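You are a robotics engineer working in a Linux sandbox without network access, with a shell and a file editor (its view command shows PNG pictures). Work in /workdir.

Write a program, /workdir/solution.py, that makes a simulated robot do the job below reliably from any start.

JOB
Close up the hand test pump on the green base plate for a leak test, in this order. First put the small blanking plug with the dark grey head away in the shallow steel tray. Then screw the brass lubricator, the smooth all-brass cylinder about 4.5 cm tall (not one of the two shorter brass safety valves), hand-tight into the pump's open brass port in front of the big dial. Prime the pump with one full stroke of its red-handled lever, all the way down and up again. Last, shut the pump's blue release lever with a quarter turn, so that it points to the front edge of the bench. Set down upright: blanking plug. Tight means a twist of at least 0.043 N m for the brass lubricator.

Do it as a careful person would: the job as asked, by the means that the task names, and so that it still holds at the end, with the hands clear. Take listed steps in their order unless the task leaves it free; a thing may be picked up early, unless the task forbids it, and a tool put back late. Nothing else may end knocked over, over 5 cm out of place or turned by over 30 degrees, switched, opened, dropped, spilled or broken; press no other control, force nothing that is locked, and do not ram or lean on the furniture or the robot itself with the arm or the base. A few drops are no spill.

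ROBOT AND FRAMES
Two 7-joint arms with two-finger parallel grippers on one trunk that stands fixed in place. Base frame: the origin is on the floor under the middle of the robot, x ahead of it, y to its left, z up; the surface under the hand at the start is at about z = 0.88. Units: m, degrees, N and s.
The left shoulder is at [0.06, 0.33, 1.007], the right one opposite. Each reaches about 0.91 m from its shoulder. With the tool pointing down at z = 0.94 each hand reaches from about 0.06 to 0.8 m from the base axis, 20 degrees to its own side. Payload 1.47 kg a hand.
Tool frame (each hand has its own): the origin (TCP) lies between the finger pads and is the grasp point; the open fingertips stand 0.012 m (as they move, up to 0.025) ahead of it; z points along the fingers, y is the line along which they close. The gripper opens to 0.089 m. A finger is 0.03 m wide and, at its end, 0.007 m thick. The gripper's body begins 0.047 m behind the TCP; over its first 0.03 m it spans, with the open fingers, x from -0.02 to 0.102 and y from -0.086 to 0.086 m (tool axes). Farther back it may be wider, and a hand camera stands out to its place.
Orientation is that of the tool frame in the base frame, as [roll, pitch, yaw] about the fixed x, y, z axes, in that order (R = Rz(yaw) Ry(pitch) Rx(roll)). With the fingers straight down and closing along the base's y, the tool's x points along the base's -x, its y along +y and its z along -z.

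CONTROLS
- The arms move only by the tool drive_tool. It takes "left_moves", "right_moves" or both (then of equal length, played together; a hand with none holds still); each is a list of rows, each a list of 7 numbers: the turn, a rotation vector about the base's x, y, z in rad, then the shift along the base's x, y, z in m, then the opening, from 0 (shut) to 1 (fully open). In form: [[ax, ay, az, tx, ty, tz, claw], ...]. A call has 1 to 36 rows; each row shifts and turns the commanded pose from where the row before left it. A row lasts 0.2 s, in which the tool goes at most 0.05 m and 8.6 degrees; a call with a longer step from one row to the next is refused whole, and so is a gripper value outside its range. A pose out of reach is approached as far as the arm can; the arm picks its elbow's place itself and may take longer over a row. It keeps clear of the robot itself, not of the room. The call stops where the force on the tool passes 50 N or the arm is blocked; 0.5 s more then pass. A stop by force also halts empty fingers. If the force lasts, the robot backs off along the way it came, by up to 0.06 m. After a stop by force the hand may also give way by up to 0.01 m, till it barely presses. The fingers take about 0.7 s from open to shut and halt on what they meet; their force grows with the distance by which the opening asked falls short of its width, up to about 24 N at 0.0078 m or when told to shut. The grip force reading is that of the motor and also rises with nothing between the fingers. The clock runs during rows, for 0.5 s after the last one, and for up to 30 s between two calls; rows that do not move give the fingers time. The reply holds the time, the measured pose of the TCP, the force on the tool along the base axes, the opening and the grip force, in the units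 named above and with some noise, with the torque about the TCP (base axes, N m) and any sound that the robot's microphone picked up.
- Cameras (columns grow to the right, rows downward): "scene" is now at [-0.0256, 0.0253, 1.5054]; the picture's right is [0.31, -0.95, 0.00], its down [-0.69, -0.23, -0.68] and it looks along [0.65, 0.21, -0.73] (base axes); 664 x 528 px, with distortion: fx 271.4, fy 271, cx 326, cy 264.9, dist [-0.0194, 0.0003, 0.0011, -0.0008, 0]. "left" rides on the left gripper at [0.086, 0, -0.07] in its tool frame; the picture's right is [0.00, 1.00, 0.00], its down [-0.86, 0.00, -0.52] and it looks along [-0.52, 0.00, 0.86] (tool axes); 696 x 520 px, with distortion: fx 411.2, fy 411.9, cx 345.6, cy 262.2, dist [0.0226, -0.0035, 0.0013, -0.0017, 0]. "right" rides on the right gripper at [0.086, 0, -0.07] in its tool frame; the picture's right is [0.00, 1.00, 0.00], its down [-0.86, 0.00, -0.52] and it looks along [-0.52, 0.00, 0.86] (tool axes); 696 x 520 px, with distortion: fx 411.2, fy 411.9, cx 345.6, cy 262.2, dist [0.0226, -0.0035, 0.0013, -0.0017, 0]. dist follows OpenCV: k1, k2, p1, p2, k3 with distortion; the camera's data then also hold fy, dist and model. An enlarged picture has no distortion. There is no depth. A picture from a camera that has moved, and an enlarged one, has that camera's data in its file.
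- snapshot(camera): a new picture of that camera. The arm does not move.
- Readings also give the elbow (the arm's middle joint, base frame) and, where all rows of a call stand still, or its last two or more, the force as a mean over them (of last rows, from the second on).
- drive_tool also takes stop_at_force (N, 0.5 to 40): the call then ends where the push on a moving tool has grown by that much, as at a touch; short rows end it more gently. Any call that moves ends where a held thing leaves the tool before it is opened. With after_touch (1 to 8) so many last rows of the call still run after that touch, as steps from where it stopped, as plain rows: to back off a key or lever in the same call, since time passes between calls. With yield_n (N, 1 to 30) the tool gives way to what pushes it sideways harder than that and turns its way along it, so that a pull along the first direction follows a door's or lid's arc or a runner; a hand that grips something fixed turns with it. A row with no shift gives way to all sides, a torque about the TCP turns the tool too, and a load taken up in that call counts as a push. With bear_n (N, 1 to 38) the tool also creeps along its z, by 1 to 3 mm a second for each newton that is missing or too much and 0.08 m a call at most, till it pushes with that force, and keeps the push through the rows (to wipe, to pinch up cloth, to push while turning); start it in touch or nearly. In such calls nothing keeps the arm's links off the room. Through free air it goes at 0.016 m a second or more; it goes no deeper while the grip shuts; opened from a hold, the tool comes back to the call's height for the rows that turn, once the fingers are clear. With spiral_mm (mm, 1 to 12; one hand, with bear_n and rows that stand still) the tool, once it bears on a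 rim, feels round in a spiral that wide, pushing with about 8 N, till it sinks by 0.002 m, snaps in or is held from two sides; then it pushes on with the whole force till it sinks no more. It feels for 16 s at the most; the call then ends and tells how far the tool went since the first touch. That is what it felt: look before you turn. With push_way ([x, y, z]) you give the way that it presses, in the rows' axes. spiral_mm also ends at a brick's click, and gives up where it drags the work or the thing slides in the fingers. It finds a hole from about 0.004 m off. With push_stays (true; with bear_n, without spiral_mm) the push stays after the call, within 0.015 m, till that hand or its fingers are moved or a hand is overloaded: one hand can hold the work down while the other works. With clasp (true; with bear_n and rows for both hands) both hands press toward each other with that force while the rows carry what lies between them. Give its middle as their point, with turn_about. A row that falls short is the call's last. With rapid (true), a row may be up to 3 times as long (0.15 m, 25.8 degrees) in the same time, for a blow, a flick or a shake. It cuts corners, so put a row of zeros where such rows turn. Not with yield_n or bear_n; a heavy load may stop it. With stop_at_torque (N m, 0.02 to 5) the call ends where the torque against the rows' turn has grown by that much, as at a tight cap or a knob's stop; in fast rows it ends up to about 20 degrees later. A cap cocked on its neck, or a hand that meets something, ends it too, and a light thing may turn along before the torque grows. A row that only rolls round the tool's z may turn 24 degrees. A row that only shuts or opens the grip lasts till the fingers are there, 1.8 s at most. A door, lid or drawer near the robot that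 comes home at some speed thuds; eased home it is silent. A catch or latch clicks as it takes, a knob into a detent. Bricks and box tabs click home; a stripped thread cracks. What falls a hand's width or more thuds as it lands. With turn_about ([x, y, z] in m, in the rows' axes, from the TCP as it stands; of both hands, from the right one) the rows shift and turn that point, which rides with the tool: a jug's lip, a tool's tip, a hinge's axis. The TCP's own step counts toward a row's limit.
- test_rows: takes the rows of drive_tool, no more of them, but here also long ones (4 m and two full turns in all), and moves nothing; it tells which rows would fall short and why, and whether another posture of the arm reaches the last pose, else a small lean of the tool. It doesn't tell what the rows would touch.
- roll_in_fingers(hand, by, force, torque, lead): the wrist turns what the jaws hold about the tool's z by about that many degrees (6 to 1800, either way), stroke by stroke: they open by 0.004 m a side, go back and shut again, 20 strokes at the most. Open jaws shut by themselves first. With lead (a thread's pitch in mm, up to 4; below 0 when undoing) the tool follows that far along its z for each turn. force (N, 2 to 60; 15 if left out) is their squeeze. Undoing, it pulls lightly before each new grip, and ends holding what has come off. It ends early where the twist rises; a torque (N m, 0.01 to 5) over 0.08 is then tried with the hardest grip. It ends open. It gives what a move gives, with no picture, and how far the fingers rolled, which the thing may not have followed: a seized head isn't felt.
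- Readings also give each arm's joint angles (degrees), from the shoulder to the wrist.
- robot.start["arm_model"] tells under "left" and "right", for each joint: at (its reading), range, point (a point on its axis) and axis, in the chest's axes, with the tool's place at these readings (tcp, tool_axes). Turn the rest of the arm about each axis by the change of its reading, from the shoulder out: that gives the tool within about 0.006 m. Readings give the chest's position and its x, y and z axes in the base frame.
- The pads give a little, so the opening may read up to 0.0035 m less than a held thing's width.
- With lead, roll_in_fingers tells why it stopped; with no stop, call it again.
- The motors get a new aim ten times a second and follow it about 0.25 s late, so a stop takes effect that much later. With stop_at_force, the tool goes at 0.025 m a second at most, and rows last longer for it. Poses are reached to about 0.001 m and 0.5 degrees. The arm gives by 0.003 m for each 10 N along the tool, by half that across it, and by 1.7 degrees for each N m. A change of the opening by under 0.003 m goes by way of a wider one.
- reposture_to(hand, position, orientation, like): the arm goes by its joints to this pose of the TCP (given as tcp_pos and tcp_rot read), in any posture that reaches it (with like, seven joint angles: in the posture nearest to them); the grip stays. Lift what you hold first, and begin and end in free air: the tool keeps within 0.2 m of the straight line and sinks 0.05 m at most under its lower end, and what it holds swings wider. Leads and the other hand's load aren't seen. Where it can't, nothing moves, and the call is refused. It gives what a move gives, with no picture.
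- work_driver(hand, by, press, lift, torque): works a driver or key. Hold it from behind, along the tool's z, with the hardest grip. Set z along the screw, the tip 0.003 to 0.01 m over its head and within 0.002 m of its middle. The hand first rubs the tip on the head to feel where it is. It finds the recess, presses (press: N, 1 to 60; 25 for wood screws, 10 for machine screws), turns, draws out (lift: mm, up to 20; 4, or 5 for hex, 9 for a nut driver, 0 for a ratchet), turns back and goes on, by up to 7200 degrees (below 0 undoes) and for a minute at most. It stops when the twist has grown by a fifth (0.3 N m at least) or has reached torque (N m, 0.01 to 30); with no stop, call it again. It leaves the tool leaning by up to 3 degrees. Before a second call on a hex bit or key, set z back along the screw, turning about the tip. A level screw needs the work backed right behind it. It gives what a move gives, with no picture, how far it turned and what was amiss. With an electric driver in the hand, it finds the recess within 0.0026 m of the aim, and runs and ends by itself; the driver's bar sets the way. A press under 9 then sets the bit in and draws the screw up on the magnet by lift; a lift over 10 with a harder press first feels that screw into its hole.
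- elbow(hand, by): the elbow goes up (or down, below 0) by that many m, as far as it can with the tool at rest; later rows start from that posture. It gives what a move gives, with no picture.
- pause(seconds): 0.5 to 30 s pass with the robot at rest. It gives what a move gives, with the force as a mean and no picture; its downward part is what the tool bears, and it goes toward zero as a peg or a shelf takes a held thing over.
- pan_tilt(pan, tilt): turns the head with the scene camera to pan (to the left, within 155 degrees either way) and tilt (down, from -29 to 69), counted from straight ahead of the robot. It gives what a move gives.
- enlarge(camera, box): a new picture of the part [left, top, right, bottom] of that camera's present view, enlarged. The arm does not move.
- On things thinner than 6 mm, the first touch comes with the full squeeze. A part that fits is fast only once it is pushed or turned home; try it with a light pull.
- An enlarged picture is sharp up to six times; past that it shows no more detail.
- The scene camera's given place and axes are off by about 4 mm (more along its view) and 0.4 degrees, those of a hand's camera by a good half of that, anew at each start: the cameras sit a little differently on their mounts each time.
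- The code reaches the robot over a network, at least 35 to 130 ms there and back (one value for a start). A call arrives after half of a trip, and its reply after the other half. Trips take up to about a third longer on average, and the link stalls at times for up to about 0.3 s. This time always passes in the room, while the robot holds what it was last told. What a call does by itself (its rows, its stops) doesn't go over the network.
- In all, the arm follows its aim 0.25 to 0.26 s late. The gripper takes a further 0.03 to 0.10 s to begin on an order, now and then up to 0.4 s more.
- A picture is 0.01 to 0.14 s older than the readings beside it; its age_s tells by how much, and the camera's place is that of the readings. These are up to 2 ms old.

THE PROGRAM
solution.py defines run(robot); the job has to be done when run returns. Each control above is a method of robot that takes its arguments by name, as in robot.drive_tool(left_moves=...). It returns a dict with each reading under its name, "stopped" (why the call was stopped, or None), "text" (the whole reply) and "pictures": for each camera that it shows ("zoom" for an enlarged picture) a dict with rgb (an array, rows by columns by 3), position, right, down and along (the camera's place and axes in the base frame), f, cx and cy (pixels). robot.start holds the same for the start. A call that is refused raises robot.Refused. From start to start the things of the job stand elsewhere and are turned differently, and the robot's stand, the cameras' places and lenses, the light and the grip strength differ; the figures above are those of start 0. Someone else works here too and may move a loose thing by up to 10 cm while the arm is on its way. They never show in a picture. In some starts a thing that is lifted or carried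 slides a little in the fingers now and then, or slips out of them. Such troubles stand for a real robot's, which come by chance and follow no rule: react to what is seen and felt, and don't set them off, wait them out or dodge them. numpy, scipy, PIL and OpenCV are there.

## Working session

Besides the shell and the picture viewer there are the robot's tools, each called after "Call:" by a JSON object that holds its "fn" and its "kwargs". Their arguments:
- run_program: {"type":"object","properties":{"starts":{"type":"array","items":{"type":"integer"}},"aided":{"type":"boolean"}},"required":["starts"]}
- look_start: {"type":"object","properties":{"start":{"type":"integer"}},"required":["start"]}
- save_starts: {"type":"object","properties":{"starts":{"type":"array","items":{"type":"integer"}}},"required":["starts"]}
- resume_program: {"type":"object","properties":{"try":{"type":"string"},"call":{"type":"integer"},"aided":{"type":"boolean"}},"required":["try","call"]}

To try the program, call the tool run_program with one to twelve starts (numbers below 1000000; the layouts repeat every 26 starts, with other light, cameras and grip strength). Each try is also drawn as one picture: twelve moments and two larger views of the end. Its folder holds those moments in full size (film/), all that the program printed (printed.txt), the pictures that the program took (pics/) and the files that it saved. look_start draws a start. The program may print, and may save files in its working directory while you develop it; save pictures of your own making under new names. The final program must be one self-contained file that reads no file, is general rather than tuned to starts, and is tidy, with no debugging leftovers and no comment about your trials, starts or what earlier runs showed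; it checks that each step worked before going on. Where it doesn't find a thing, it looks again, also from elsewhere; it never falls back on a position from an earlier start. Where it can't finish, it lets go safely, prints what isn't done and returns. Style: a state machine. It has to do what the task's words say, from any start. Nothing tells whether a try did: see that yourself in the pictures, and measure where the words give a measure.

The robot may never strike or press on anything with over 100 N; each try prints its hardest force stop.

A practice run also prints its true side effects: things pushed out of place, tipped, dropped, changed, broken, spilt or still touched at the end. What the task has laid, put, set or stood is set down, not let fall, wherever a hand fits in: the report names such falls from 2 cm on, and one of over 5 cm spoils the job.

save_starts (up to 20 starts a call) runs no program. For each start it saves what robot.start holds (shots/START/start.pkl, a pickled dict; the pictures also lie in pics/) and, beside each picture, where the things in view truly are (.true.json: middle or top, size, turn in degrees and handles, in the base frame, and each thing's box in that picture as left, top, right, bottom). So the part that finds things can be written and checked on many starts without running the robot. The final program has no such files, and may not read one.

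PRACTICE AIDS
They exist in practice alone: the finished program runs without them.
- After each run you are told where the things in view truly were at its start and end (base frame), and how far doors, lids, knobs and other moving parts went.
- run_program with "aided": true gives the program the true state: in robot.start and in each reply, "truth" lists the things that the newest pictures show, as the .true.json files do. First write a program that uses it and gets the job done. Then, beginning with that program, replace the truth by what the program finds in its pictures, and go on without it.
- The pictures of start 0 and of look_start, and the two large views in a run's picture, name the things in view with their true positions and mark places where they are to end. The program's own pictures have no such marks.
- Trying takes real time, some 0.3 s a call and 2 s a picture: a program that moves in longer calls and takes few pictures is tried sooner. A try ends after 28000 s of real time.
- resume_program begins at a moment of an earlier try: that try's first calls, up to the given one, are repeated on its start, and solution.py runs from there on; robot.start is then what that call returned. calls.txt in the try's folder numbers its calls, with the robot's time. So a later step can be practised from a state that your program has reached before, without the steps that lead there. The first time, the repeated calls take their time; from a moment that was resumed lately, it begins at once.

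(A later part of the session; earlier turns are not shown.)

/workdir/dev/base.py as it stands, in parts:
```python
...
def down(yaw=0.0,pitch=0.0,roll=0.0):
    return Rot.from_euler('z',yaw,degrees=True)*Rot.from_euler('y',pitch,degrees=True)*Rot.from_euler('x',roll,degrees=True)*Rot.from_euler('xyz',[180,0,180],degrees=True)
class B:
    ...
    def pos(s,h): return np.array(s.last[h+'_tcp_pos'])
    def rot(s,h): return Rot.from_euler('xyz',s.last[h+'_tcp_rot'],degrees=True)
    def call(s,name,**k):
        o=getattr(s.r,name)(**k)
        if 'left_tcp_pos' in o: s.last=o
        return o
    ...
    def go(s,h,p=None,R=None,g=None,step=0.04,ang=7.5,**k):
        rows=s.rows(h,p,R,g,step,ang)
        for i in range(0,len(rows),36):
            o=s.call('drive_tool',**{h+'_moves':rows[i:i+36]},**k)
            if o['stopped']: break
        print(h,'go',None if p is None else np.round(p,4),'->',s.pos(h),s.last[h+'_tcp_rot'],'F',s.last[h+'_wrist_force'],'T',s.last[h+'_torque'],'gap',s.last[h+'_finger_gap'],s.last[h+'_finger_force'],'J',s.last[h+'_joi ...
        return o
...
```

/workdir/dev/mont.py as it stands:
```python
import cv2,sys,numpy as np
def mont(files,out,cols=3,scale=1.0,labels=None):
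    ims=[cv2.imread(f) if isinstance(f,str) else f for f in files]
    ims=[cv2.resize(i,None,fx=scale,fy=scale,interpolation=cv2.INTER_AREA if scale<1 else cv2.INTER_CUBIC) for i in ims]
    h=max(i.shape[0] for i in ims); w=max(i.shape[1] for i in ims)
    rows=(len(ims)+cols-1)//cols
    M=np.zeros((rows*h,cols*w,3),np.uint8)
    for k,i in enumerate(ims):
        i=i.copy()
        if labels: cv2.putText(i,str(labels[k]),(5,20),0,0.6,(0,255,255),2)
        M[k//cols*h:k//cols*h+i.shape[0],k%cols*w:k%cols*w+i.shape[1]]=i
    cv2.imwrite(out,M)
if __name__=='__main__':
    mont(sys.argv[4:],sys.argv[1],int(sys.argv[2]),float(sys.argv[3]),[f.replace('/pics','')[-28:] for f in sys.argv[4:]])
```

Call:
{"fn": "run_program", "kwargs": {"starts": [0], "aided": true}}

```text
start 0: the program ran to its end; ended at 64 s after 46 calls; force stops 0; side effects: none; picture: runs/007_start0/film.png
truly, at the start (base frame, m): blanking plug middle [0.328, 0.107, 0.895], turned -176.0 degrees; steel parts tray top [0.576, 0.212, 0.883], turned -91.0 degrees; test port middle [0.595, 0.065, 0.898], turned -90.0 degrees; pump lever middle [0.584, -0.03, 1.033], turned to -0.0 degrees (shut 0.0, open 30.0); release lever middle [0.585, -0.131, 0.929], turned to 90.0 degrees (shut 0.0, open 90.0); rubber stamp middle [0.411, -0.15, 0.919], turned -80.0 degrees; brass lubricator middle [0.441, 0.1, 0.902], turned -90.0 degrees; pen middle [0.341, -0.03, 0.885], turned -85.0 degrees; index card middle [0.426, -0.015, 0.88], turned -87.0 degrees; polishing mop middle [0.48, -0.39, 0.985], turned to 0.0 degrees (shut 0.0, open 360.0); steel parts tray middle [0.576, 0.212, 0.891], turned -1.0 degrees
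truly, at the end (base frame, m): blanking plug middle [0.328, 0.107, 0.895], turned -176.0 degrees; steel parts tray top [0.576, 0.212, 0.883], turned -91.0 degrees; test port middle [0.595, 0.065, 0.898], turned -90.0 degrees; pump lever middle [0.584, -0.03, 1.033], turned to -0.0 degrees (shut 0.0, open 30.0); release lever middle [0.559, -0.105, 0.929], turned to -0.0 degrees (shut 0.0, open 90.0); rubber stamp middle [0.411, -0.15, 0.919], turned -80.0 degrees; index card middle [0.426, -0.015, 0.88], turned -87.0 degrees; gauge needle middle [0.69, 0.073, 0.984], turned to -0.0 degrees (shut 0.0, open 272.0); pen middle [0.341, -0.03, 0.885], turned -85.0 degrees; polishing mop middle [0.48, -0.39, 0.985], turned to 0.0 degrees (shut 0.0, open 360.0); brass lubricator middle [0.441, 0.1, 0.902], turned -90.0 degrees; polisher switch middle [0.412, -0.383, 0.908], turned to 0.0 degrees (shut 0.0, open 50.0); bench polisher cord middle [0.656, -0.388, 0.89]; bench polisher plug middle [0.763, -0.41, 0.965], turned -90.0 degrees; steel parts tray middle [0.576, 0.212, 0.891], turned -1.0 degrees; scrap tin middle [0.92, -0.03, 0.903], turned -90.0 degrees
truly, parts that move: pump lever turns from 0 (shut) to 30 (open) degrees: -0 at the start, -0 to 30 on the way, -0 at the end; release lever turns from 0 (shut) to 90 (open) degrees: 90 at the start, -0 to 90 on the way, -0 at the end; polishing mop turns from 0 (shut) to 360 (open) degrees: 0 at the start, 0 to 0 on the way, 0 at the end; pump ram slides from -1 (shut) to 20 (open) mm: 0 at the start, 0 to 0 on the way, 0 at the end; gauge needle turns from 0 (shut) to 272 (open) degrees: -0 at the start, -0 to -0 on the way, -0 at the end; polisher switch turns from 0 (shut) to 50 (open) degrees: 0 at the start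, 0 to 0 on the way, 0 at the end
1, 0.01] gap 0.0 19.7 J [21.4, 22.9, -4.1, 90.6, 1.5, 66.5, -163.0] None []
push 0 [0.6063, -0.1468, 0.9472] [179.7, -0.1, 180.0] F [0.6, 0.7, 0.8] [0.12, -0.02, 0.01] T [-0.01, -0.01, -0.01] 0.0 18.7 [('pump', -0.0), ('rele', 90.0)]  []
push 10 [0.5993, -0.1544, 0.9446] [-179.9, 0.2, -180.0] F [1.5, 1.5, -1.9] [1.5, 1.18, -1.31] T [0.07, -0.09, -0.03] 0.0 19.2 [('pump', -0.0), ('rele', 81.9)]  []
push 20 [0.5914, -0.154, 0.9448] [-179.6, -0.1, 179.9] F [1.3, -0.7, -4.6] [2.14, -0.4, -4.49] T [-0.03, -0.11, -0.01] 0.0 19.5 [('pump', -0.0), ('rele', 71.8)]  []
push 30 [0.5824, -0.152, 0.9456] [179.9, -0.3, 179.9] F [0.4, 0.3, -0.6] [1.34, -1.23, -1.92] T [-0.01, -0.01, 0.0] 0.0 19.3 [('pump', -0.0), ('rele', 59.0)]  []
push 40 [0.5771, -0.1498, 0.9456] [179.8, 0.3, -179.7] F [0.8, -3.6, -2.0] [1.33, -2.18, -2.57] T [-0.03, -0.05, 0.01] 0.0 19.0 [('pump', -0.0), ('rele', 52.2)]  []
push 50 [0.5692, -0.1417, 0.9485] [180.0, -0.1, 179.8] F [1.1, -1.0, -0.1] [0.51, -0.25, 0.27] T [-0.04, -0.01, 0.0] 0.0 19.1 [('pump', -0.0), ('rele', 36.5)]  []
push 60 [0.563, -0.1395, 0.9471] [180.0, 0.0, -179.8] F [2.0, -1.1, 0.9] [2.4, -1.33, 1.51] T [-0.01, -0.03, -0.01] 0.0 19.1 [('pump', -0.0), ('rele', 26.8)]  []
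push 70 [0.5556, -0.1325, 0.9448] [180.0, -0.1, 179.8] F [0.0, -0.3, 0.5] [-0.19, -0.46, -0.38] T [0.0, 0.0, -0.02] 0.0 19.3 [('pump', -0.0), ('rele', 11.2)]  []
push 80 [0.5511, -0.1257, 0.9463] [-179.9, -0.1, -179.8] F [0.7, -1.6, -0.3] [0.63, -1.27, -0.13] T [0.02, 0.0, -0.01] 0.0 19.5 [('pump', -0.0), ('rele', 2.5)]  []
push 90 [0.5463, -0.1241, 0.9466] [-179.6, 0.1, 179.7] F [5.1, -8.0, -0.4] [4.18, -7.72, -0.1] T [-0.1, -0.03, -0.06] 0.0 19.1 [('pump', -0.0), ('rele', -0.0)]  []
end [0.5451, -0.1242, 0.9467] [-179.4, 0.1, 179.6] F [0.8, -2.1, 0.0] None T [-0.03, -0.01, -0.01] 0.0 19.0 [('pump', -0.0), ('rele', -0.0)] stopped in row 5 (right hand): the force on the tool changed by as much as was a []
right go [ 0.5451 -0.1322  0.9467] -> [ 0.5429 -0.1313  0.9455] [180.0, -0.1, -179.9] F [0.1, -0.1, -0.3] T [0.01, -0.05, -0.02] gap 0.0 19.0 J [23.8, 11.1, -1.6, 106.9, 0.3, 62.2, -158.0] None []
right go [ 0.5429 -0.1313  1.0055] -> [ 0.5431 -0.1325  1.0053] [-180.0, 0.2, -179.9] F [-0.7, 0.5, 0.5] T [0.01, 0.04, 0.03] gap 0.0 19.1 J [23.4, 8.6, -1.2, 100.3, 0.1, 71.0, -157.9] None []
right go None -> [ 0.5436 -0.1321  1.0053] [-180.0, 0.2, -179.9] F [-0.6, -0.5, -0.4] T [0.02, 0.01, -0.02] gap 0.0707 0.0 J [23.4, 8.7, -1.2, 100.1, 0.1, 71.0, -157.9] None []
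```

```bash
cd /workdir && R=$(ls -d runs/* | tail -1); cut -c1-260 $R/printed.txt | head -36;  python3 dev/mont.py view/a.png 3 0.8 $(ls $R/pics/*.png | grep -v /000)
```

```text
left go [0.3  0.33 1.2 ] -> [0.2993 0.3298 1.2006] [-180.0, 0.0, -149.7] F [-0.5, -0.1, -1.1] T [-0.04, 0.01, -0.05] gap 0.0888 0.0 J [32.8, -41.0, -15.8, 110.1, -10.9, 109.5, -132.6] None []
right go [ 0.5399 -0.03    1.1516] -> [ 0.5398 -0.0305  1.1525] [-180.0, 0.0, -180.0] F [0.3, 0.0, 0.3] T [0.01, -0.01, 0.01] gap 0.0528 0.0 J [33.7, 25.1, -2.9, 52.4, 1.3, 102.5, -148.6] None []
right go [ 0.5599 -0.03    1.1016] -> [ 0.5598 -0.03    1.1008] [-179.9, -4.8, 179.9] F [-0.5, 0.1, 0.7] T [0.0, -0.01, -0.02] gap 0.0528 0.1 J [31.1, 30.9, -2.1, 51.8, 3.4, 101.6, -150.1] None []
right go [ 0.5599 -0.03    1.0496] -> [ 0.5596 -0.0294  1.0501] [179.7, -5.1, 180.0] F [-1.1, -0.3, 0.4] T [-0.02, 0.0, -0.02] gap 0.0528 0.1 J [30.9, 26.8, -1.5, 66.7, 3.4, 90.8, -150.5] None []
shut [0.5595, -0.03, 1.0487] [179.8, -5.1, 179.9] F [-3.2, -2.0, 0.2] [-2.18, -1.68, 0.32] T [-0.1, -0.19, 0.03] 0.0235 23.3 [('pump', -0.0), ('rele', 90.0)]  []
down [0.5551, -0.0302, 1.0371] [179.9, -1.2, 179.9] F [-4.0, -3.6, 2.3] [-3.67, -3.18, 1.14] T [-0.22, 0.02, 0.03] 0.0235 24.1 [('pump', 3.9), ('rele', 90.0)]  []
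down [0.5517, -0.0302, 1.0254] [179.9, 2.6, 179.9] F [-2.1, -4.5, 2.2] [-2.97, -3.97, 0.96] T [0.11, 0.05, 0.06] 0.0235 24.1 [('pump', 7.7), ('rele', 90.0)]  []
down [0.549, -0.0299, 1.0124] [179.9, 6.8, 179.9] F [-2.1, -3.5, 0.6] [-2.92, -2.82, 1.25] T [0.05, -0.03, -0.01] 0.0235 23.9 [('pump', 11.9), ('rele', 90.0)]  []
down [0.5473, -0.0301, 1.0003] [179.9, 10.7, 179.9] F [-3.5, -4.4, 1.6] [-3.57, -3.74, 1.1] T [0.03, 0.08, 0.06] 0.0235 23.5 [('pump', 15.7), ('rele', 90.0)]  []
down [0.5462, -0.0302, 0.9875] [180.0, 14.8, 179.9] F [-2.6, -4.1, 1.7] [-2.86, -3.75, 0.96] T [-0.07, -0.08, -0.1] 0.0235 23.7 [('pump', 19.7), ('rele', 90.0)]  []
down [0.546, -0.03, 0.975] [-180.0, 18.9, 179.9] F [-3.4, -3.6, 1.6] [-2.95, -3.3, 1.31] T [0.09, -0.03, 0.11] 0.0235 23.7 [('pump', 23.7), ('rele', 90.0)]  []
down [0.5468, -0.0302, 0.9622] [180.0, 23.0, 180.0] F [-3.8, -3.3, 1.5] [-3.03, -2.76, 1.4] T [-0.04, -0.08, 0.05] 0.0235 24.3 [('pump', 27.6), ('rele', 90.0)]  []
end [0.5477, -0.0302, 0.9543] [180.0, 26.9, 180.0] F [-3.5, -2.2, 1.8] None T [0.04, -0.13, 0.14] 0.0235 24.4 [('pump', 30.0), ('rele', 90.0)] stopped in row 9 (right hand): the force on the tool changed by as much as was a ['heard: thud']
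up [0.5462, -0.0302, 0.9674] [-180.0, 22.6, -180.0] F [-2.0, -2.5, -0.1] [-3.04, -2.31, 0.95] T [-0.09, 0.14, -0.07] 0.0235 23.6 [('pump', 25.9), ('rele', 90.0)]  []
up [0.5457, -0.0301, 0.9806] [179.9, 18.5, 180.0] F [-1.6, -2.9, 0.5] [-1.16, -2.45, 0.39] T [-0.1, 0.21, -0.07] 0.0235 23.7 [('pump', 21.7), ('rele', 90.0)]  []
up [0.5463, -0.0301, 0.9931] [180.0, 14.5, -180.0] F [-3.5, -3.0, 1.1] [-3.65, -3.84, 0.87] T [-0.13, 0.13, -0.01] 0.0235 23.6 [('pump', 17.8), ('rele', 90.0)]  []
up [0.5477, -0.0302, 1.0061] [-180.0, 10.4, 180.0] F [-2.2, -3.8, 1.1] [-2.35, -3.25, 0.75] T [-0.04, 0.13, 0.15] 0.0235 23.6 [('pump', 13.7), ('rele', 90.0)]  []
up [0.5497, -0.0299, 1.0179] [180.0, 6.6, -180.0] F [-4.0, -4.2, 1.0] [-4.33, -4.1, 1.05] T [-0.14, 0.11, 0.03] 0.0235 24.1 [('pump', 9.9), ('rele', 90.0)]  []
up [0.5528, -0.0301, 1.0305] [-180.0, 2.6, -180.0] F [-3.1, -3.4, 1.3] [-3.2, -3.72, 1.14] T [-0.21, 0.09, 0.05] 0.0235 24.4 [('pump', 5.9), ('rele', 90.0)]  []
up [0.5568, -0.0302, 1.0428] [-180.0, -1.4, 180.0] F [-2.3, -2.7, -0.2] [-2.49, -3.17, 0.69] T [0.0, 0.16, 0.07] 0.0235 23.8 [('pump', 1.8), ('rele', 90.0)]  []
end [0.5595, -0.03, 1.0489] [-180.0, -5.3, 180.0] F [0.2, -0.4, -0.7] None T [-0.25, 0.06, -0.03] 0.0235 23.8 [('pump', 0.0), ('rele', 90.0)] stopped in row 9 (right hand): the force on the tool changed by as much as was a []
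open [0.5595, -0.03, 1.0489] [-180.0, -5.2, 180.0] F [-0.6, -0.2, 0.2] [-0.06, 0.16, -0.01] T [-0.01, -0.01, -0.04] 0.0531 0.0 [('pump', -0.0), ('rele', 90.0)]  []
right go [ 0.5599 -0.03    1.1116] -> [ 0.5601 -0.031   1.1112] [179.8, -0.2, -180.0] F [-0.2, -0.5, 0.2] T [-0.01, 0.0, 0.02] gap 0.0531 0.0 J [30.6, 25.4, 0.3, 59.3, 0.2, 95.4, -149.1] None []
right go [ 0.585 -0.165  1.096] -> [ 0.5839 -0.1644  1.0947] [180.0, 0.2, 180.0] F [0.5, -0.6, -0.1] T [0.06, -0.05, -0.01] gap 0.0531 0.1 J [19.7, 15.2, -2.7, 76.9, 0.7, 87.7, -162.8] None []
right go [ 0.585 -0.15   1.026] -> [ 0.585  -0.149   1.0279] [-179.7, 0.1, 180.0] F [-1.0, -0.6, 0.8] T [0.01, -0.04, 0.0] gap 0.0531 0.0 J [20.5, 15.5, -1.6, 87.4, 0.2, 77.2, -161.1] None []
right go [ 0.615 -0.15   0.996] -> [ 0.6163 -0.1502  0.9965] [-179.8, 0.1, 180.0] F [1.0, 0.5, 0.6] T [-0.02, 0.03, 0.01] gap 0.0 19.3 J [19.3, 21.9, -1.6, 83.5, 0.4, 74.6, -162.4] None []
right go [ 0.615 -0.15   0.946] -> [ 0.6147 -0.1501  0.9443] [-179.8, 0.1, 180.0] F [0.5, 0.5, 0.4] T [0.01, 0.01, 0.01] gap 0.0 19.7 J [21.4, 22.9, -4.1, 90.6, 1.5, 66.5, -163.0] None []
push 0 [0.6063, -0.1468, 0.9472] [179.7, -0.1, 180.0] F [0.6, 0.7, 0.8] [0.12, -0.02, 0.01] T [-0.01, -0.01, -0.01] 0.0 18.7 [('pump', -0.0), ('rele', 90.0)]  []
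push 10 [0.5993, -0.1544, 0.9446] [-179.9, 0.2, -180.0] F [1.5, 1.5, -1.9] [1.5, 1.18, -1.31] T [0.07, -0.09, -0.03] 0.0 19.2 [('pump', -0.0), ('rele', 81.9)]  []
push 20 [0.5914, -0.154, 0.9448] [-179.6, -0.1, 179.9] F [1.3, -0.7, -4.6] [2.14, -0.4, -4.49] T [-0.03, -0.11, -0.01] 0.0 19.5 [('pump', -0.0), ('rele', 71.8)]  []
push 30 [0.5824, -0.152, 0.9456] [179.9, -0.3, 179.9] F [0.4, 0.3, -0.6] [1.34, -1.23, -1.92] T [-0.01, -0.01, 0.0] 0.0 19.3 [('pump', -0.0), ('rele', 59.0)]  []
push 40 [0.5771, -0.1498, 0.9456] [179.8, 0.3, -179.7] F [0.8, -3.6, -2.0] [1.33, -2.18, -2.57] T [-0.03, -0.05, 0.01] 0.0 19.0 [('pump', -0.0), ('rele', 52.2)]  []
push 50 [0.5692, -0.1417, 0.9485] [180.0, -0.1, 179.8] F [1.1, -1.0, -0.1] [0.51, -0.25, 0.27] T [-0.04, -0.01, 0.0] 0.0 19.1 [('pump', -0.0), ('rele', 36.5)]  []
push 60 [0.563, -0.1395, 0.9471] [180.0, 0.0, -179.8] F [2.0, -1.1, 0.9] [2.4, -1.33, 1.51] T [-0.01, -0.03, -0.01] 0.0 19.1 [('pump', -0.0), ('rele', 26.8)]  []
push 70 [0.5556, -0.1325, 0.9448] [180.0, -0.1, 179.8] F [0.0, -0.3, 0.5] [-0.19, -0.46, -0.38] T [0.0, 0.0, -0.02] 0.0 19.3 [('pump', -0.0), ('rele', 11.2)]  []
push 80 [0.5511, -0.1257, 0.9463] [-179.9, -0.1, -179.8] F [0.7, -1.6, -0.3] [0.63, -1.27, -0.13] T [0.02, 0.0, -0.01] 0.0 19.5 [('pump', -0.0), ('rele', 2.5)]  []
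```

View /workdir/view/a.png

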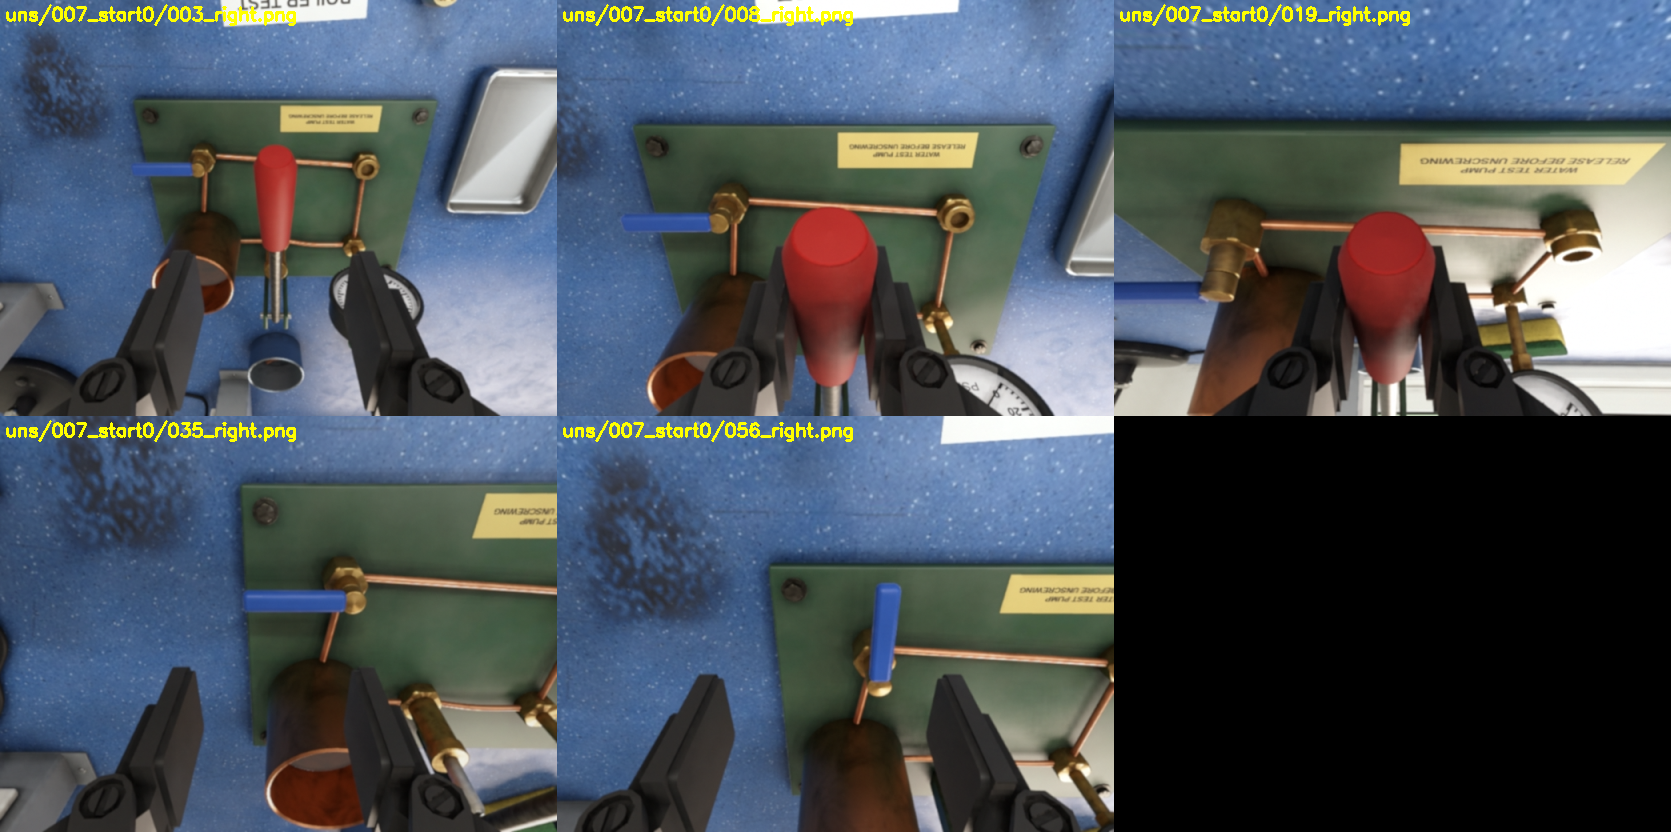

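```bash
cd /workdir && cat > dev/p6.py <<'E'
def run(robot):
    b=B(robot); b.grip['left']=0
    h='left'
    def d(rows,**k): return b.call('drive_tool',left_moves=rows,**k)
    def lub(o): return [(t['centre'],t['tilt']) for t in o['truth'] if t['name']=='brass lubricator']
    d([[0,0,0,0,0,0.01,0]])
    for s in (0.00005,0.0002,0.0005,0.001,0.003):
        E=[]
        for i in range(6):
            p=b.pos(h); v=np.array([0,s*(-1)**i,0]); d([[0,0,0,*v,0]]); E.append(np.round((b.pos(h)-p-v)*1000,1).tolist())
        print('step',s,E)
    for off in ([0.0008,0],[0,0.0012],[-0.0016,0],[0,-0.0022],[0.003,0]):
        tgt=np.array([0.595+off[0],0.065+off[1],0.954])
        for i in range(4):
            e=tgt-b.pos(h)
            if np.linalg.norm(e[:2])<0.0002: break
            d([[0,0,0,*e,0]])
        p=b.pos(h)
        o=d([[0,0,0,0,0,-0.001,0]]*11,stop_at_force=3)
        print('off',off,i,p,'->',b.pos(h),o['left_wrist_force'],lub(o))
        if b.pos(h)[2]>0.948:
            o=d([[0]*7]*3,bear_n=5,spiral_mm=4); print('  spiral',o['t'],b.pos(h),o['left_tcp_rot'],o['left_wrist_force'],lub(o),o['stopped'][:90],o['the left tool went since the first touch'])
        d([[0,0,0,0,0,0.005,0]]*2)
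        b.go(h,tgt,down(0))
E
cat dev/base.py dev/p6.py > solution.py
```

```text
(no output)
```

Call:
{"fn": "resume_program", "kwargs": {"try": "005_start0", "call": 14, "aided": true}}

```text
start 0: the program crashed; ended at 90 s after 55 calls; force stops 0; side effects: lubricator is still touched; picture: runs/008_start0/film.png
truly, at the start (base frame, m): blanking plug middle [0.328, 0.107, 0.895], turned -176.0 degrees; steel parts tray top [0.576, 0.212, 0.883], turned -91.0 degrees; test port middle [0.595, 0.065, 0.898], turned -90.0 degrees; pump lever middle [0.584, -0.03, 1.033], turned to -0.0 degrees (shut 0.0, open 30.0); release lever middle [0.585, -0.131, 0.929], turned to 90.0 degrees (shut 0.0, open 90.0); rubber stamp middle [0.411, -0.15, 0.919], turned -80.0 degrees; brass lubricator middle [0.441, 0.1, 0.902], turned -90.0 degrees; pen middle [0.341, -0.03, 0.885], turned -85.0 degrees; index card middle [0.426, -0.015, 0.88], turned -87.0 degrees; polishing mop middle [0.48, -0.39, 0.985], turned to 0.0 degrees (shut 0.0, open 360.0); steel parts tray middle [0.576, 0.212, 0.891], turned -1.0 degrees
truly, at the end (base frame, m): blanking plug middle [0.328, 0.107, 0.895], turned -176.0 degrees; steel parts tray top [0.576, 0.212, 0.883], turned -91.0 degrees; test port middle [0.595, 0.065, 0.898], turned -90.0 degrees; pump lever middle [0.584, -0.03, 1.033], turned to -0.0 degrees (shut 0.0, open 30.0); release lever middle [0.585, -0.131, 0.929], turned to 90.0 degrees (shut 0.0, open 90.0); brass lubricator middle [0.596, 0.063, 0.93], turned -93.0 degrees; gauge needle middle [0.69, 0.073, 0.984], turned to -0.0 degrees (shut 0.0, open 272.0); steel parts tray middle [0.576, 0.212, 0.891], turned -1.0 degrees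; index card middle [0.426, -0.015, 0.88], turned -87.0 degrees; pen middle [0.341, -0.03, 0.885], turned -85.0 degrees; rubber stamp middle [0.411, -0.15, 0.919], turned -80.0 degrees; sponge middle [0.87, 0.13, 0.896]; polishing mop middle [0.48, -0.39, 0.985], turned to 0.0 degrees (shut 0.0, open 360.0); scrap tin middle [0.92, -0.03, 0.903], turned -90.0 degrees; polisher switch middle [0.412, -0.383, 0.908], turned to 0.0 degrees (shut 0.0, open 50.0); ink pad middle [0.29, -0.425, 0.888], turned -90.0 degrees
truly, parts that move: pump lever turns from 0 (shut) to 30 (open) degrees: -0 at the start, -0 to -0 on the way, -0 at the end; release lever turns from 0 (shut) to 90 (open) degrees: 90 at the start, 90 to 90 on the way, 90 at the end; polishing mop turns from 0 (shut) to 360 (open) degrees: 0 at the start, 0 to 0 on the way, 0 at the end; polisher switch turns from 0 (shut) to 50 (open) degrees: 0 at the start, 0 to 0 on the way, 0 at the end; gauge needle turns from 0 (shut) to 272 (open) degrees: -0 at the start, -0 to -0 on the way, -0 at the end; pump ram slides from -1 (shut) to 20 (open) mm: 0 at the start, 0 to 0 on the way, 0 at the end
tep 0.0005 [[-0.3, 0.7, -0.2], [0.3, -0.8, 0.3], [-0.5, 0.7, -0.5], [0.1, 0.3, 0.2], [0.0, -0.5, -0.1], [0.0, 0.5, 0.0]]
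step 0.001 [[0.0, -1.0, 0.1], [0.0, 1.0, -0.1], [-0.1, -1.0, 0.1], [0.1, 1.0, 0.0], [0.0, -1.0, -0.1], [-0.1, 1.0, 0.0]]
step 0.003 [[0.5, -0.5, 0.0], [-0.5, -0.4, -0.2], [0.5, 0.4, 0.2], [-0.2, -1.0, 0.9], [0.2, 1.2, 0.0], [-0.4, -0.5, -0.8]]
off [0.0008, 0] 1 [0.5958 0.0652 0.9544] -> [0.5957 0.065  0.9509] [-0.5, 0.6, -0.7] [([0.596, 0.065, 0.93], 0)]
  spiral 47.0 [0.5947 0.065  0.9459] [179.9, -0.5, -180.0] [-0.5, 0.5, 0.2] [([0.595, 0.065, 0.925], 0)] stopped in row 3 (left hand): it sank and bears again, or is held from two sides; the comm [-0.0012, -0.0001, -0.005]
left go [0.5958 0.065  0.954 ] -> [0.5966 0.0651 0.9539] [179.7, 0.0, 180.0] F [0.3, 0.7, -1.2] T [-0.03, 0.0, 0.02] gap 0.0238 23.2 J [37.1, 26.5, -13.8, 84.5, 6.2, 70.0, -157.5] None []
off [0, 0.0012] 3 [0.5952 0.0659 0.9543] -> [0.5952 0.066  0.9512] [0.5, 0.2, 0.6] [([0.596, 0.066, 0.93], 1)]
  spiral 60.5 [0.5938 0.0649 0.9465] [-179.9, -0.6, -180.0] [0.5, 0.6, 1.5] [([0.595, 0.065, 0.925], 0)] stopped in row 3 (left hand): it sank and bears again, or is held from two sides; the comm [-0.0011, -0.001, -0.0047]
left go [0.595  0.0662 0.954 ] -> [0.5957 0.0656 0.9545] [-180.0, 0.0, -180.0] F [-0.6, -0.3, -0.6] T [0.0, -0.01, -0.01] gap 0.0238 23.0 J [36.2, 26.0, -12.8, 84.9, 5.9, 69.8, -157.4] None []
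off [-0.0016, 0] 2 [0.5933 0.0651 0.954 ] -> [0.5939 0.0649 0.9465] [-0.4, -0.5, 0.2] [([0.595, 0.065, 0.925], 0)]
left go [0.5934 0.065  0.954 ] -> [0.5939 0.0649 0.9532] [-180.0, -0.1, -180.0] F [0.5, 0.2, -0.2] T [0.0, 0.03, -0.02] gap 0.0238 23.2 J [36.1, 25.7, -12.4, 85.5, 5.8, 69.4, -157.2] None []
off [0, -0.0022] 3 [0.5946 0.0631 0.9537] -> [0.5951 0.0627 0.9516] [-0.4, 1.0, 0.1] [([0.596, 0.063, 0.93], 0)]
Traceback (most recent call last):
  File "solution.py", line 51, in run
    o=d([[0]*7]*3,bear_n=5,spiral_mm=4); print('  spiral',o['t'],b.pos(h),o['left_tcp_rot'],o['left_wrist_force'],lub(o),o['stopped'][:90],o['the left tool went since the first touch'])
                                                                                                                         ~~~~~~~~~~~~^^^^^
TypeError: 'NoneType' object is not subscriptable
```

```bash
cd /workdir && R=$(ls -d runs/* | tail -1); cut -c1-300 $R/printed.txt | head -8
```

```text
step 5e-05 [[0.1, -0.0, 1.0], [0.0, 0.0, -0.1], [0.3, -0.3, 0.0], [-0.2, -0.6, -0.4], [0.0, -0.0, 0.0], [0.0, 0.0, 0.0]]
step 0.0002 [[0.1, -0.2, 0.0], [-0.1, 0.2, 0.0], [0.1, -0.2, 0.0], [-0.1, 0.2, 0.0], [0.1, -0.2, 0.0], [-0.1, 0.2, 0.0]]
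step 0.0005 [[-0.3, 0.7, -0.2], [0.3, -0.8, 0.3], [-0.5, 0.7, -0.5], [0.1, 0.3, 0.2], [0.0, -0.5, -0.1], [0.0, 0.5, 0.0]]
step 0.001 [[0.0, -1.0, 0.1], [0.0, 1.0, -0.1], [-0.1, -1.0, 0.1], [0.1, 1.0, 0.0], [0.0, -1.0, -0.1], [-0.1, 1.0, 0.0]]
step 0.003 [[0.5, -0.5, 0.0], [-0.5, -0.4, -0.2], [0.5, 0.4, 0.2], [-0.2, -1.0, 0.9], [0.2, 1.2, 0.0], [-0.4, -0.5, -0.8]]
off [0.0008, 0] 1 [0.5958 0.0652 0.9544] -> [0.5957 0.065  0.9509] [-0.5, 0.6, -0.7] [([0.596, 0.065, 0.93], 0)]
  spiral 47.0 [0.5947 0.065  0.9459] [179.9, -0.5, -180.0] [-0.5, 0.5, 0.2] [([0.595, 0.065, 0.925], 0)] stopped in row 3 (left hand): it sank and bears again, or is held from two sides; the comm [-0.0012, -0.0001, -0.005]
left go [0.5958 0.065  0.954 ] -> [0.5966 0.0651 0.9539] [179.7, 0.0, 180.0] F [0.3, 0.7, -1.2] T [-0.03, 0.0, 0.02] gap 0.0238 23.2 J [37.1, 26.5, -13.8, 84.5, 6.2, 70.0, -157.5] None []
```

```bash
cd /workdir && cat > dev/p7.py <<'E'
SH=np.array([0.06,0.33])
def az(p): return np.degrees(np.arctan2(p[1]-SH[1],p[0]-SH[0]))
def run(robot):
    b=B(robot); h='left'
    state={}
    def T(name,key='centre'):
        for t in b.last['truth']:
            if t['name']==name and key in t: state[name]=t
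        return np.array(state[name][key])
    prev={}
    def watch(tag):
        s=''
        for n,k in (('blanking plug','centre'),('brass lubricator','centre'),('steel parts tray','top')):
            c=T(n,k); s+=' %s %s t%s'%(n[-4:],c.tolist(),state[n].get('tilt',''))
        o=b.last
        print('%-8s t%.1f'%(tag,o['t']),o['left_tcp_pos'],'gap',o['left_finger_gap'],o['left_finger_force'],'J',np.round(o['left_joint angles']).astype(int).tolist(),'el%.2f'%o['left_elbow'][2],s,o['stopped'] or '',o.get('heard',''),o.get('left hand out of reach, approached as far as the arm can',''))
    def path(p,yaw,pitch,step=0.035):
        p0=b.pos(h); R0=b.rot(h); x=R0.apply([0,1,0]); y0=np.degrees(np.arctan2(-x[0],x[1])); t0=np.degrees(np.arcsin(R0.apply([1,0,0])[2]))
        a0,a1=az(p0),az(p); r0=np.linalg.norm(p0[:2]-SH); r1=np.linalg.norm(p[:2]-SH)
        n=int(np.ceil(max(1,np.hypot(np.hypot(r1-r0,max(r0,r1)*np.radians(a1-a0)),p[2]-p0[2])/step,np.hypot(yaw-y0,pitch-t0)/7)))
        rows=[]; pp,RR=p0,R0
        for i in range(1,n+1):
            f=i/n; a=np.radians(a0+(a1-a0)*f); r=r0+(r1-r0)*f
            q=np.array([SH[0]+r*np.cos(a),SH[1]+r*np.sin(a),p0[2]+(p[2]-p0[2])*f]); R=down(y0+(yaw-y0)*f,t0+(pitch-t0)*f)
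            rows.append([*map(float,(R*RR.inv()).as_rotvec()),*map(float,q-pp),b.grip[h]]); pp,RR=q,R
        for i in range(0,n,36):
            o=b.call('drive_tool',left_moves=rows[i:i+36])
            if o['stopped']: break
    b.call('drive_tool',right_moves=b.rows('right',[0.3,-0.33,1.25]))
    watch('start')
    def pick(name,dz,pitch):
        for i in range(3):
            c=T(name); yaw=max(az(c)+20,0); b.grip[h]=0.5
            path(np.array([c[0],c[1],1.08]),yaw,pitch); watch('above')
            if np.linalg.norm(T(name)-c)>0.002: continue
            path(np.array([c[0],c[1],0.97]),yaw,pitch); watch('hover')
            if np.linalg.norm(T(name)-c)>0.002: continue
            path(np.array([c[0],c[1],0.88+dz]),yaw,pitch,0.015); watch('around')
            if np.linalg.norm(T(name)-c)>0.002:
                path(np.array([c[0],c[1],1.0]),yaw,pitch); continue
            b.call('drive_tool',left_moves=[[0]*6+[g] for g in (0.33,0.3,0.26,0.2,0,0)]); b.grip[h]=0; watch('shut')
            path(np.array([c[0],c[1],0.97]),yaw,pitch,0.015); watch('lifted')
            return
    tr=T('steel parts tray','top'); pitch=-12 if np.linalg.norm(tr[:2]-SH)>0.6 else 0
    pick('blanking plug',0.04,pitch)
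    for i in range(2):
        tr=T('steel parts tray','top')
        path(np.array([tr[0],tr[1],0.97]),max(az(tr)+20,0),pitch); watch('overtray')
        if np.linalg.norm(T('steel parts tray','top')-tr)<0.002: break
    b.call('drive_tool',left_moves=b.rows(h,[tr[0],tr[1],0.931],step=0.015)); watch('low')
    b.call('drive_tool',left_moves=[[0,0,0,0,0,-0.001,0]]*14,stop_at_force=2.5); watch('touch')
    b.call('drive_tool',left_moves=[[0]*6+[g] for g in (0.2,0.26,0.3,0.36,0.45)]); b.grip[h]=0.45; watch('open')
    b.call('drive_tool',left_moves=b.rows(h,b.pos(h)+[0,0,0.06],step=0.015)); watch('up')
    pick('brass lubricator',0.043,0)
    po=T('test port')
    b.call('drive_tool',left_moves=b.rows(h,[po[0],po[1],0.975],down(0),step=0.03)); watch('overport')
    b.call('pause',seconds=3); watch('wait')
    b.call('drive_tool',left_moves=b.rows(h,[po[0],po[1],0.954],step=0.01)); watch('low')
    b.call('drive_tool',left_moves=[[0,0,0,0,0,-0.001,0]]*12,stop_at_force=3); watch('touch')
    if b.pos(h)[2]>0.948:
        o=b.call('drive_tool',left_moves=[[0]*7]*3,bear_n=5,spiral_mm=6); watch('spiral')
    b.call('drive_tool',left_moves=[[0]*6+[0.45]]); b.grip[h]=0.45
    b.call('drive_tool',left_moves=b.rows(h,b.pos(h)+[0,0,0.05],step=0.015)); watch('up')
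E
cat dev/base.py dev/p7.py > solution.py
```

```text
(no output)
```

Call:
{"fn": "run_program", "kwargs": {"starts": [1,2,3,5,7,10,12,16,17,18,19,24], "aided": true}}

```text
start 1: the program ran to its end; ended at 51 s after 26 calls; force stops 0; side effects: blank plug tipped; picture: runs/009_start1/film.png
truly, at the start (base frame, m): blanking plug middle [0.449, 0.241, 0.895], turned -25.0 degrees; steel parts tray top [0.758, 0.233, 0.883], turned 12.0 degrees; test port middle [0.595, 0.015, 0.898], turned -90.0 degrees; pump lever middle [0.584, -0.08, 1.033], turned to -0.0 degrees (shut 0.0, open 30.0); release lever middle [0.585, -0.181, 0.929], turned to 90.0 degrees (shut 0.0, open 90.0); rubber stamp middle [0.465, -0.2, 0.919], turned -80.0 degrees; pen middle [0.395, -0.08, 0.885], turned -85.0 degrees; polishing mop middle [0.48, -0.44, 0.985], turned to 0.0 degrees (shut 0.0, open 360.0); brass lubricator middle [0.495, 0.05, 0.902], turned -90.0 degrees; index card middle [0.48, -0.065, 0.88], turned -87.0 degrees; polisher switch middle [0.412, -0.433, 0.908], turned to 0.0 degrees (shut 0.0, open 50.0)
truly, at the end (base frame, m): blanking plug middle [0.768, 0.235, 0.895], turned -168.0 degrees; steel parts tray top [0.758, 0.233, 0.883], turned 12.0 degrees; test port middle [0.595, 0.015, 0.898], turned -90.0 degrees; pump lever middle [0.584, -0.08, 1.033], turned to -0.0 degrees (shut 0.0, open 30.0); release lever middle [0.585, -0.181, 0.929], turned to 90.0 degrees (shut 0.0, open 90.0); brass lubricator middle [0.595, 0.015, 0.925], turned -91.0 degrees; gauge needle middle [0.689, 0.023, 0.984], turned to -0.0 degrees (shut 0.0, open 272.0); pump ram middle [0.695, -0.08, 0.96], slid to 0.0 (shut -0.001, open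 0.02); index card middle [0.48, -0.065, 0.88], turned -87.0 degrees; pen middle [0.395, -0.08, 0.885], turned -85.0 degrees; rubber stamp middle [0.465, -0.2, 0.919], turned -80.0 degrees; steel parts tray middle [0.758, 0.233, 0.891], turned 102.0 degrees; sponge middle [0.87, 0.08, 0.896]; polishing mop middle [0.48, -0.44, 0.985], turned to 0.0 degrees (shut 0.0, open 360.0); scrap tin middle [0.92, -0.08, 0.903], turned -90.0 degrees; polisher switch middle [0.412, -0.433, 0.908], turned to 0.0 degrees (shut 0.0, open 50.0)
truly, parts that move: pump lever turns from 0 (shut) to 30 (open) degrees: -0 at the start, -0 to -0 on the way, -0 at the end; release lever turns from 0 (shut) to 90 (open) degrees: 90 at the start, 90 to 90 on the way, 90 at the end; polishing mop turns from 0 (shut) to 360 (open) degrees: 0 at the start, 0 to 0 on the way, 0 at the end; polisher switch turns from 0 (shut) to 50 (open) degrees: 0 at the start, 0 to 0 on the way, 0 at the end; valve lever turns from 0 (shut) to 60 (open) degrees: -0 at the start, -0 to -0 on the way, -0 at the end; gauge needle turns from 0 (shut) to 272 (open) degrees: -0 at the start, -0 to -0 on the way, -0 at the end; pump ram slides from -1 (shut) to 20 (open) mm: 0 at the start, 0 to 0 on the way, 0 at the end
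43] gap 0.0401 0.0 J [16, 41, -12, 59, 4, 69, -161] el1.19  plug [0.768, 0.235, 0.895] t90 ator [0.495, 0.05, 0.902] t0 tray [0.758, 0.233, 0.883] t   
above    t27.4 [0.4951, 0.0497, 1.081] gap 0.044 0.1 J [34, 8, -1, 89, 0, 83, -147] el1.29  plug [0.768, 0.235, 0.895] t90 ator [0.495, 0.05, 0.902] t0 tray [0.758, 0.233, 0.883] t   
hover    t28.9 [0.4961, 0.0501, 0.969] gap 0.044 0.0 J [33, 9, 0, 106, 0, 65, -148] el1.29  plug [0.768, 0.235, 0.895] t90 ator [0.495, 0.05, 0.902] t0 tray [0.758, 0.233, 0.883] t   
around   t30.3 [0.4949, 0.0497, 0.9235] gap 0.044 0.0 J [36, 12, -4, 110, 1, 59, -148] el1.28  plug [0.768, 0.235, 0.895] t90 ator [0.495, 0.05, 0.902] t0 tray [0.758, 0.233, 0.883] t   
shut     t32.6 [0.4947, 0.0497, 0.9233] gap 0.0238 27.2 J [37, 12, -4, 110, 1, 59, -147] el1.28  plug [0.768, 0.235, 0.895] t90 ator [0.495, 0.05, 0.902] t0 tray [0.758, 0.233, 0.883] t   
lifted   t34.0 [0.4957, 0.0513, 0.9707] gap 0.0238 27.9 J [36, 9, -4, 106, 1, 66, -148] el1.29  plug [0.768, 0.235, 0.895] t90 ator [0.496, 0.051, 0.95] t0 tray [0.758, 0.233, 0.883] t   
overport t35.4 [0.5938, 0.0139, 0.9771] gap 0.0238 27.5 J [33, 30, -3, 74, 1, 76, -150] el1.23  plug [0.768, 0.235, 0.895] t90 ator [0.594, 0.014, 0.956] t0 tray [0.758, 0.233, 0.883] t   
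wait     t39.1 [0.5936, 0.0145, 0.9766] gap 0.0238 27.6 J [33, 30, -3, 74, 1, 76, -150] el1.23  plug [0.768, 0.235, 0.895] t90 ator [0.594, 0.015, 0.956] t0 tray [0.758, 0.233, 0.883] t   
low      t40.3 [0.5967, 0.0149, 0.9536] gap 0.0238 27.7 J [33, 31, -3, 77, 1, 72, -151] el1.23  plug [0.768, 0.235, 0.895] t90 ator [0.597, 0.015, 0.933] t0 tray [0.758, 0.233, 0.883] t   
touch    t42.0 [0.5966, 0.0149, 0.9511] gap 0.0238 27.1 J [33, 31, -3, 77, 1, 72, -150] el1.23  plug [0.768, 0.235, 0.895] t90 ator [0.597, 0.015, 0.93] t0 tray [0.758, 0.233, 0.883] t stopped in row 5 (left hand): the force on the tool changed by as much as was asked; the commanded pose now lies on the row's line, as far along as the tool got  
spiral   t48.4 [0.5944, 0.0148, 0.9462] gap 0.0238 26.9 J [32, 31, -2, 78, 1, 71, -151] el1.23  plug [0.768, 0.235, 0.895] t90 ator [0.595, 0.015, 0.925] t0 tray [0.758, 0.233, 0.883] t stopped in row 3 (left hand): it sank and bears again, or is held from two sides; the commanded pose is now the measured one  
up       t50.9 [0.5942, 0.0147, 0.9948] gap 0.0396 0.0 J [32, 30, -2, 71, 1, 79, -150] el1.23  plug [0.768, 0.235, 0.895] t90 ator [0.595, 0.015, 0.925] t0 tray [0.758, 0.233, 0.883] t

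start 2: the program ran to its end; ended at 45 s after 22 calls; force stops 0; side effects: lubricator tipped; picture: runs/009_start2/film.png
truly, at the start (base frame, m): blanking plug middle [0.242, 0.4, 0.895], turned 144.0 degrees; steel parts tray top [0.584, 0.233, 0.883], turned 44.0 degrees; test port middle [0.595, 0.015, 0.898], turned -90.0 degrees; pump lever middle [0.584, -0.08, 1.033], turned to -0.0 degrees (shut 0.0, open 30.0); release lever middle [0.585, -0.181, 0.929], turned to 90.0 degrees (shut 0.0, open 90.0); rubber stamp middle [0.37, -0.111, 0.919], turned -80.0 degrees; pen middle [0.3, 0.009, 0.885], turned -85.0 degrees; index card middle [0.385, 0.024, 0.88], turned -87.0 degrees; brass lubricator middle [0.4, 0.139, 0.902], turned -90.0 degrees
truly, at the end (base frame, m): blanking plug middle [0.583, 0.234, 0.899], turned 112.0 degrees; steel parts tray top [0.584, 0.233, 0.883], turned 44.0 degrees; test port middle [0.595, 0.015, 0.898], turned -90.0 degrees; pump lever middle [0.584, -0.08, 1.033], turned to -0.0 degrees (shut 0.0, open 30.0); release lever middle [0.585, -0.181, 0.929], turned to 90.0 degrees (shut 0.0, open 90.0); gauge needle middle [0.69, 0.023, 0.984], turned to -0.0 degrees (shut 0.0, open 272.0); pump ram middle [0.695, -0.08, 0.96], slid to 0.0 (shut -0.001, open 0.02); brass lubricator middle [0.4, 0.087, 0.892], turned -6.0 degrees; index card middle [0.385, 0.023, 0.88], turned -87.0 degrees; steel parts tray middle [0.584, 0.233, 0.891], turned 134.0 degrees; rubber stamp middle [0.37, -0.111, 0.919], turned -80.0 degrees; sponge middle [0.87, 0.08, 0.896]; pen middle [0.3, 0.009, 0.885], turned -85.0 degrees; polishing mop middle [0.48, -0.44, 0.985], turned to 0.0 degrees (shut 0.0, open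 360.0); scrap tin middle [0.92, -0.08, 0.903], turned -90.0 degrees; polisher switch middle [0.412, -0.433, 0.908], turned to 0.0 degrees (shut 0.0, open 50.0)
truly, parts that move: pump lever turns from 0 (shut) to 30 (open) degrees: -0 at the start, -0 to -0 on the way, -0 at the end; release lever turns from 0 (shut) to 90 (open) degrees: 90 at the start, 90 to 90 on the way, 90 at the end; polishing mop turns from 0 (shut) to 360 (open) degrees: 0 at the start, 0 to 0 on the way, 0 at the end; polisher switch turns from 0 (shut) to 50 (open) degrees: 0 at the start, 0 to 0 on the way, 0 at the end; gauge needle turns from 0 (shut) to 272 (open) degrees: -0 at the start, -0 to -0 on the way, -0 at the end; pump ram slides from -1 (shut) to 20 (open) mm: 0 at the start, 0 to 0 on the way, 0 at the end
: the force on the tool changed by as much as was asked; the commanded pose now lies on the row's line, as far along as the tool got  
open     t21.0 [0.5845, 0.234, 0.924] gap 0.0392 0.0 J [51, 19, -45, 106, 15, 61, -171] el1.27  plug [0.583, 0.234, 0.899] t0 ator [0.4, 0.139, 0.902] t0 tray [0.584, 0.233, 0.883] t   
up       t22.4 [0.5847, 0.234, 0.9842] gap 0.0392 0.1 J [50, 15, -45, 100, 12, 69, -168] el1.28  plug [0.583, 0.234, 0.899] t0 ator [0.4, 0.139, 0.902] t0 tray [0.584, 0.233, 0.883] t   
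above    t24.8 [0.3993, 0.1384, 1.0788] gap 0.0447 0.1 J [66, -21, -30, 116, -10, 82, -141] el1.30  plug [0.583, 0.234, 0.899] t0 ator [0.4, 0.139, 0.902] t0 tray [0.584, 0.233, 0.883] t   
hover    t26.2 [0.4015, 0.1404, 0.9708] gap 0.0447 0.1 J [64, -18, -32, 132, -11, 64, -142] el1.30  plug [0.583, 0.234, 0.899] t0 ator [0.4, 0.139, 0.902] t0 tray [0.584, 0.233, 0.883] t   
around   t27.6 [0.399, 0.139, 0.923] gap 0.044 0.0 J [64, -15, -33, 137, -10, 56, -143] el1.30  plug [0.583, 0.234, 0.899] t0 ator [0.4, 0.139, 0.902] t0 tray [0.584, 0.233, 0.883] t   
shut     t29.6 [0.399, 0.1391, 0.9231] gap 0.0242 18.3 J [64, -15, -33, 137, -10, 56, -143] el1.30  plug [0.583, 0.234, 0.899] t0 ator [0.4, 0.139, 0.902] t0 tray [0.584, 0.233, 0.883] t   
lifted   t31.8 [0.3996, 0.1368, 0.9693] gap 0.0003 16.4 J [66, -18, -33, 132, -11, 64, -141] el1.30  plug [0.583, 0.234, 0.899] t0 ator [0.4, 0.087, 0.892] t89 tray [0.584, 0.233, 0.883] t stopped in row 4 (left hand): the held thing left the tool; the commanded pose is now the measured one  
overport t34.2 [0.5941, 0.0161, 0.9735] gap 0.0003 15.9 J [54, 34, -34, 74, 19, 77, -160] el1.23  plug [0.583, 0.234, 0.899] t0 ator [0.4, 0.087, 0.892] t89 tray [0.584, 0.233, 0.883] t   
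wait     t37.8 [0.594, 0.0163, 0.9743] gap 0.0003 16.2 J [54, 34, -34, 74, 19, 77, -160] el1.23  plug [0.583, 0.234, 0.899] t0 ator [0.4, 0.087, 0.892] t89 tray [0.584, 0.233, 0.883] t   
low      t39.0 [0.5963, 0.0145, 0.954] gap 0.0003 16.0 J [54, 35, -34, 76, 19, 75, -160] el1.22  plug [0.583, 0.234, 0.899] t0 ator [0.4, 0.087, 0.892] t89 tray [0.584, 0.233, 0.883] t   
touch    t42.0 [0.5958, 0.0134, 0.9428] gap 0.0003 16.3 J [54, 35, -33, 77, 19, 73, -160] el1.22  plug [0.583, 0.234, 0.899] t0 ator [0.4, 0.087, 0.892] t89 tray [0.584, 0.233, 0.883] t   
up       t44.6 [0.5953, 0.0138, 0.9929] gap 0.0399 0.0 J [52, 34, -32, 70, 18, 80, -159] el1.23  plug [0.583, 0.234, 0.899] t0 ator [0.4, 0.087, 0.892] t89 tray [0.584, 0.233, 0.883] t

start 3: the program ran to its end; ended at 46 s after 23 calls; force stops 0; side effects: none; picture: runs/009_start3/film.png
truly, at the start (base frame, m): blanking plug middle [0.182, 0.433, 0.895], turned 52.0 degrees; steel parts tray top [0.48, 0.174, 0.883], turned -124.0 degrees; test port middle [0.545, 0.015, 0.898], turned -90.0 degrees; pump lever middle [0.534, -0.08, 1.033], turned to -0.0 degrees (shut 0.0, open 30.0); release lever middle [0.535, -0.181, 0.929], turned to 90.0 degrees (shut 0.0, open 90.0); rubber stamp middle [0.32, -0.083, 0.919], turned -80.0 degrees; brass lubricator middle [0.35, 0.167, 0.902], turned -90.0 degrees; pen middle [0.25, 0.037, 0.885], turned -85.0 degrees; index card middle [0.335, 0.052, 0.88], turned -87.0 degrees
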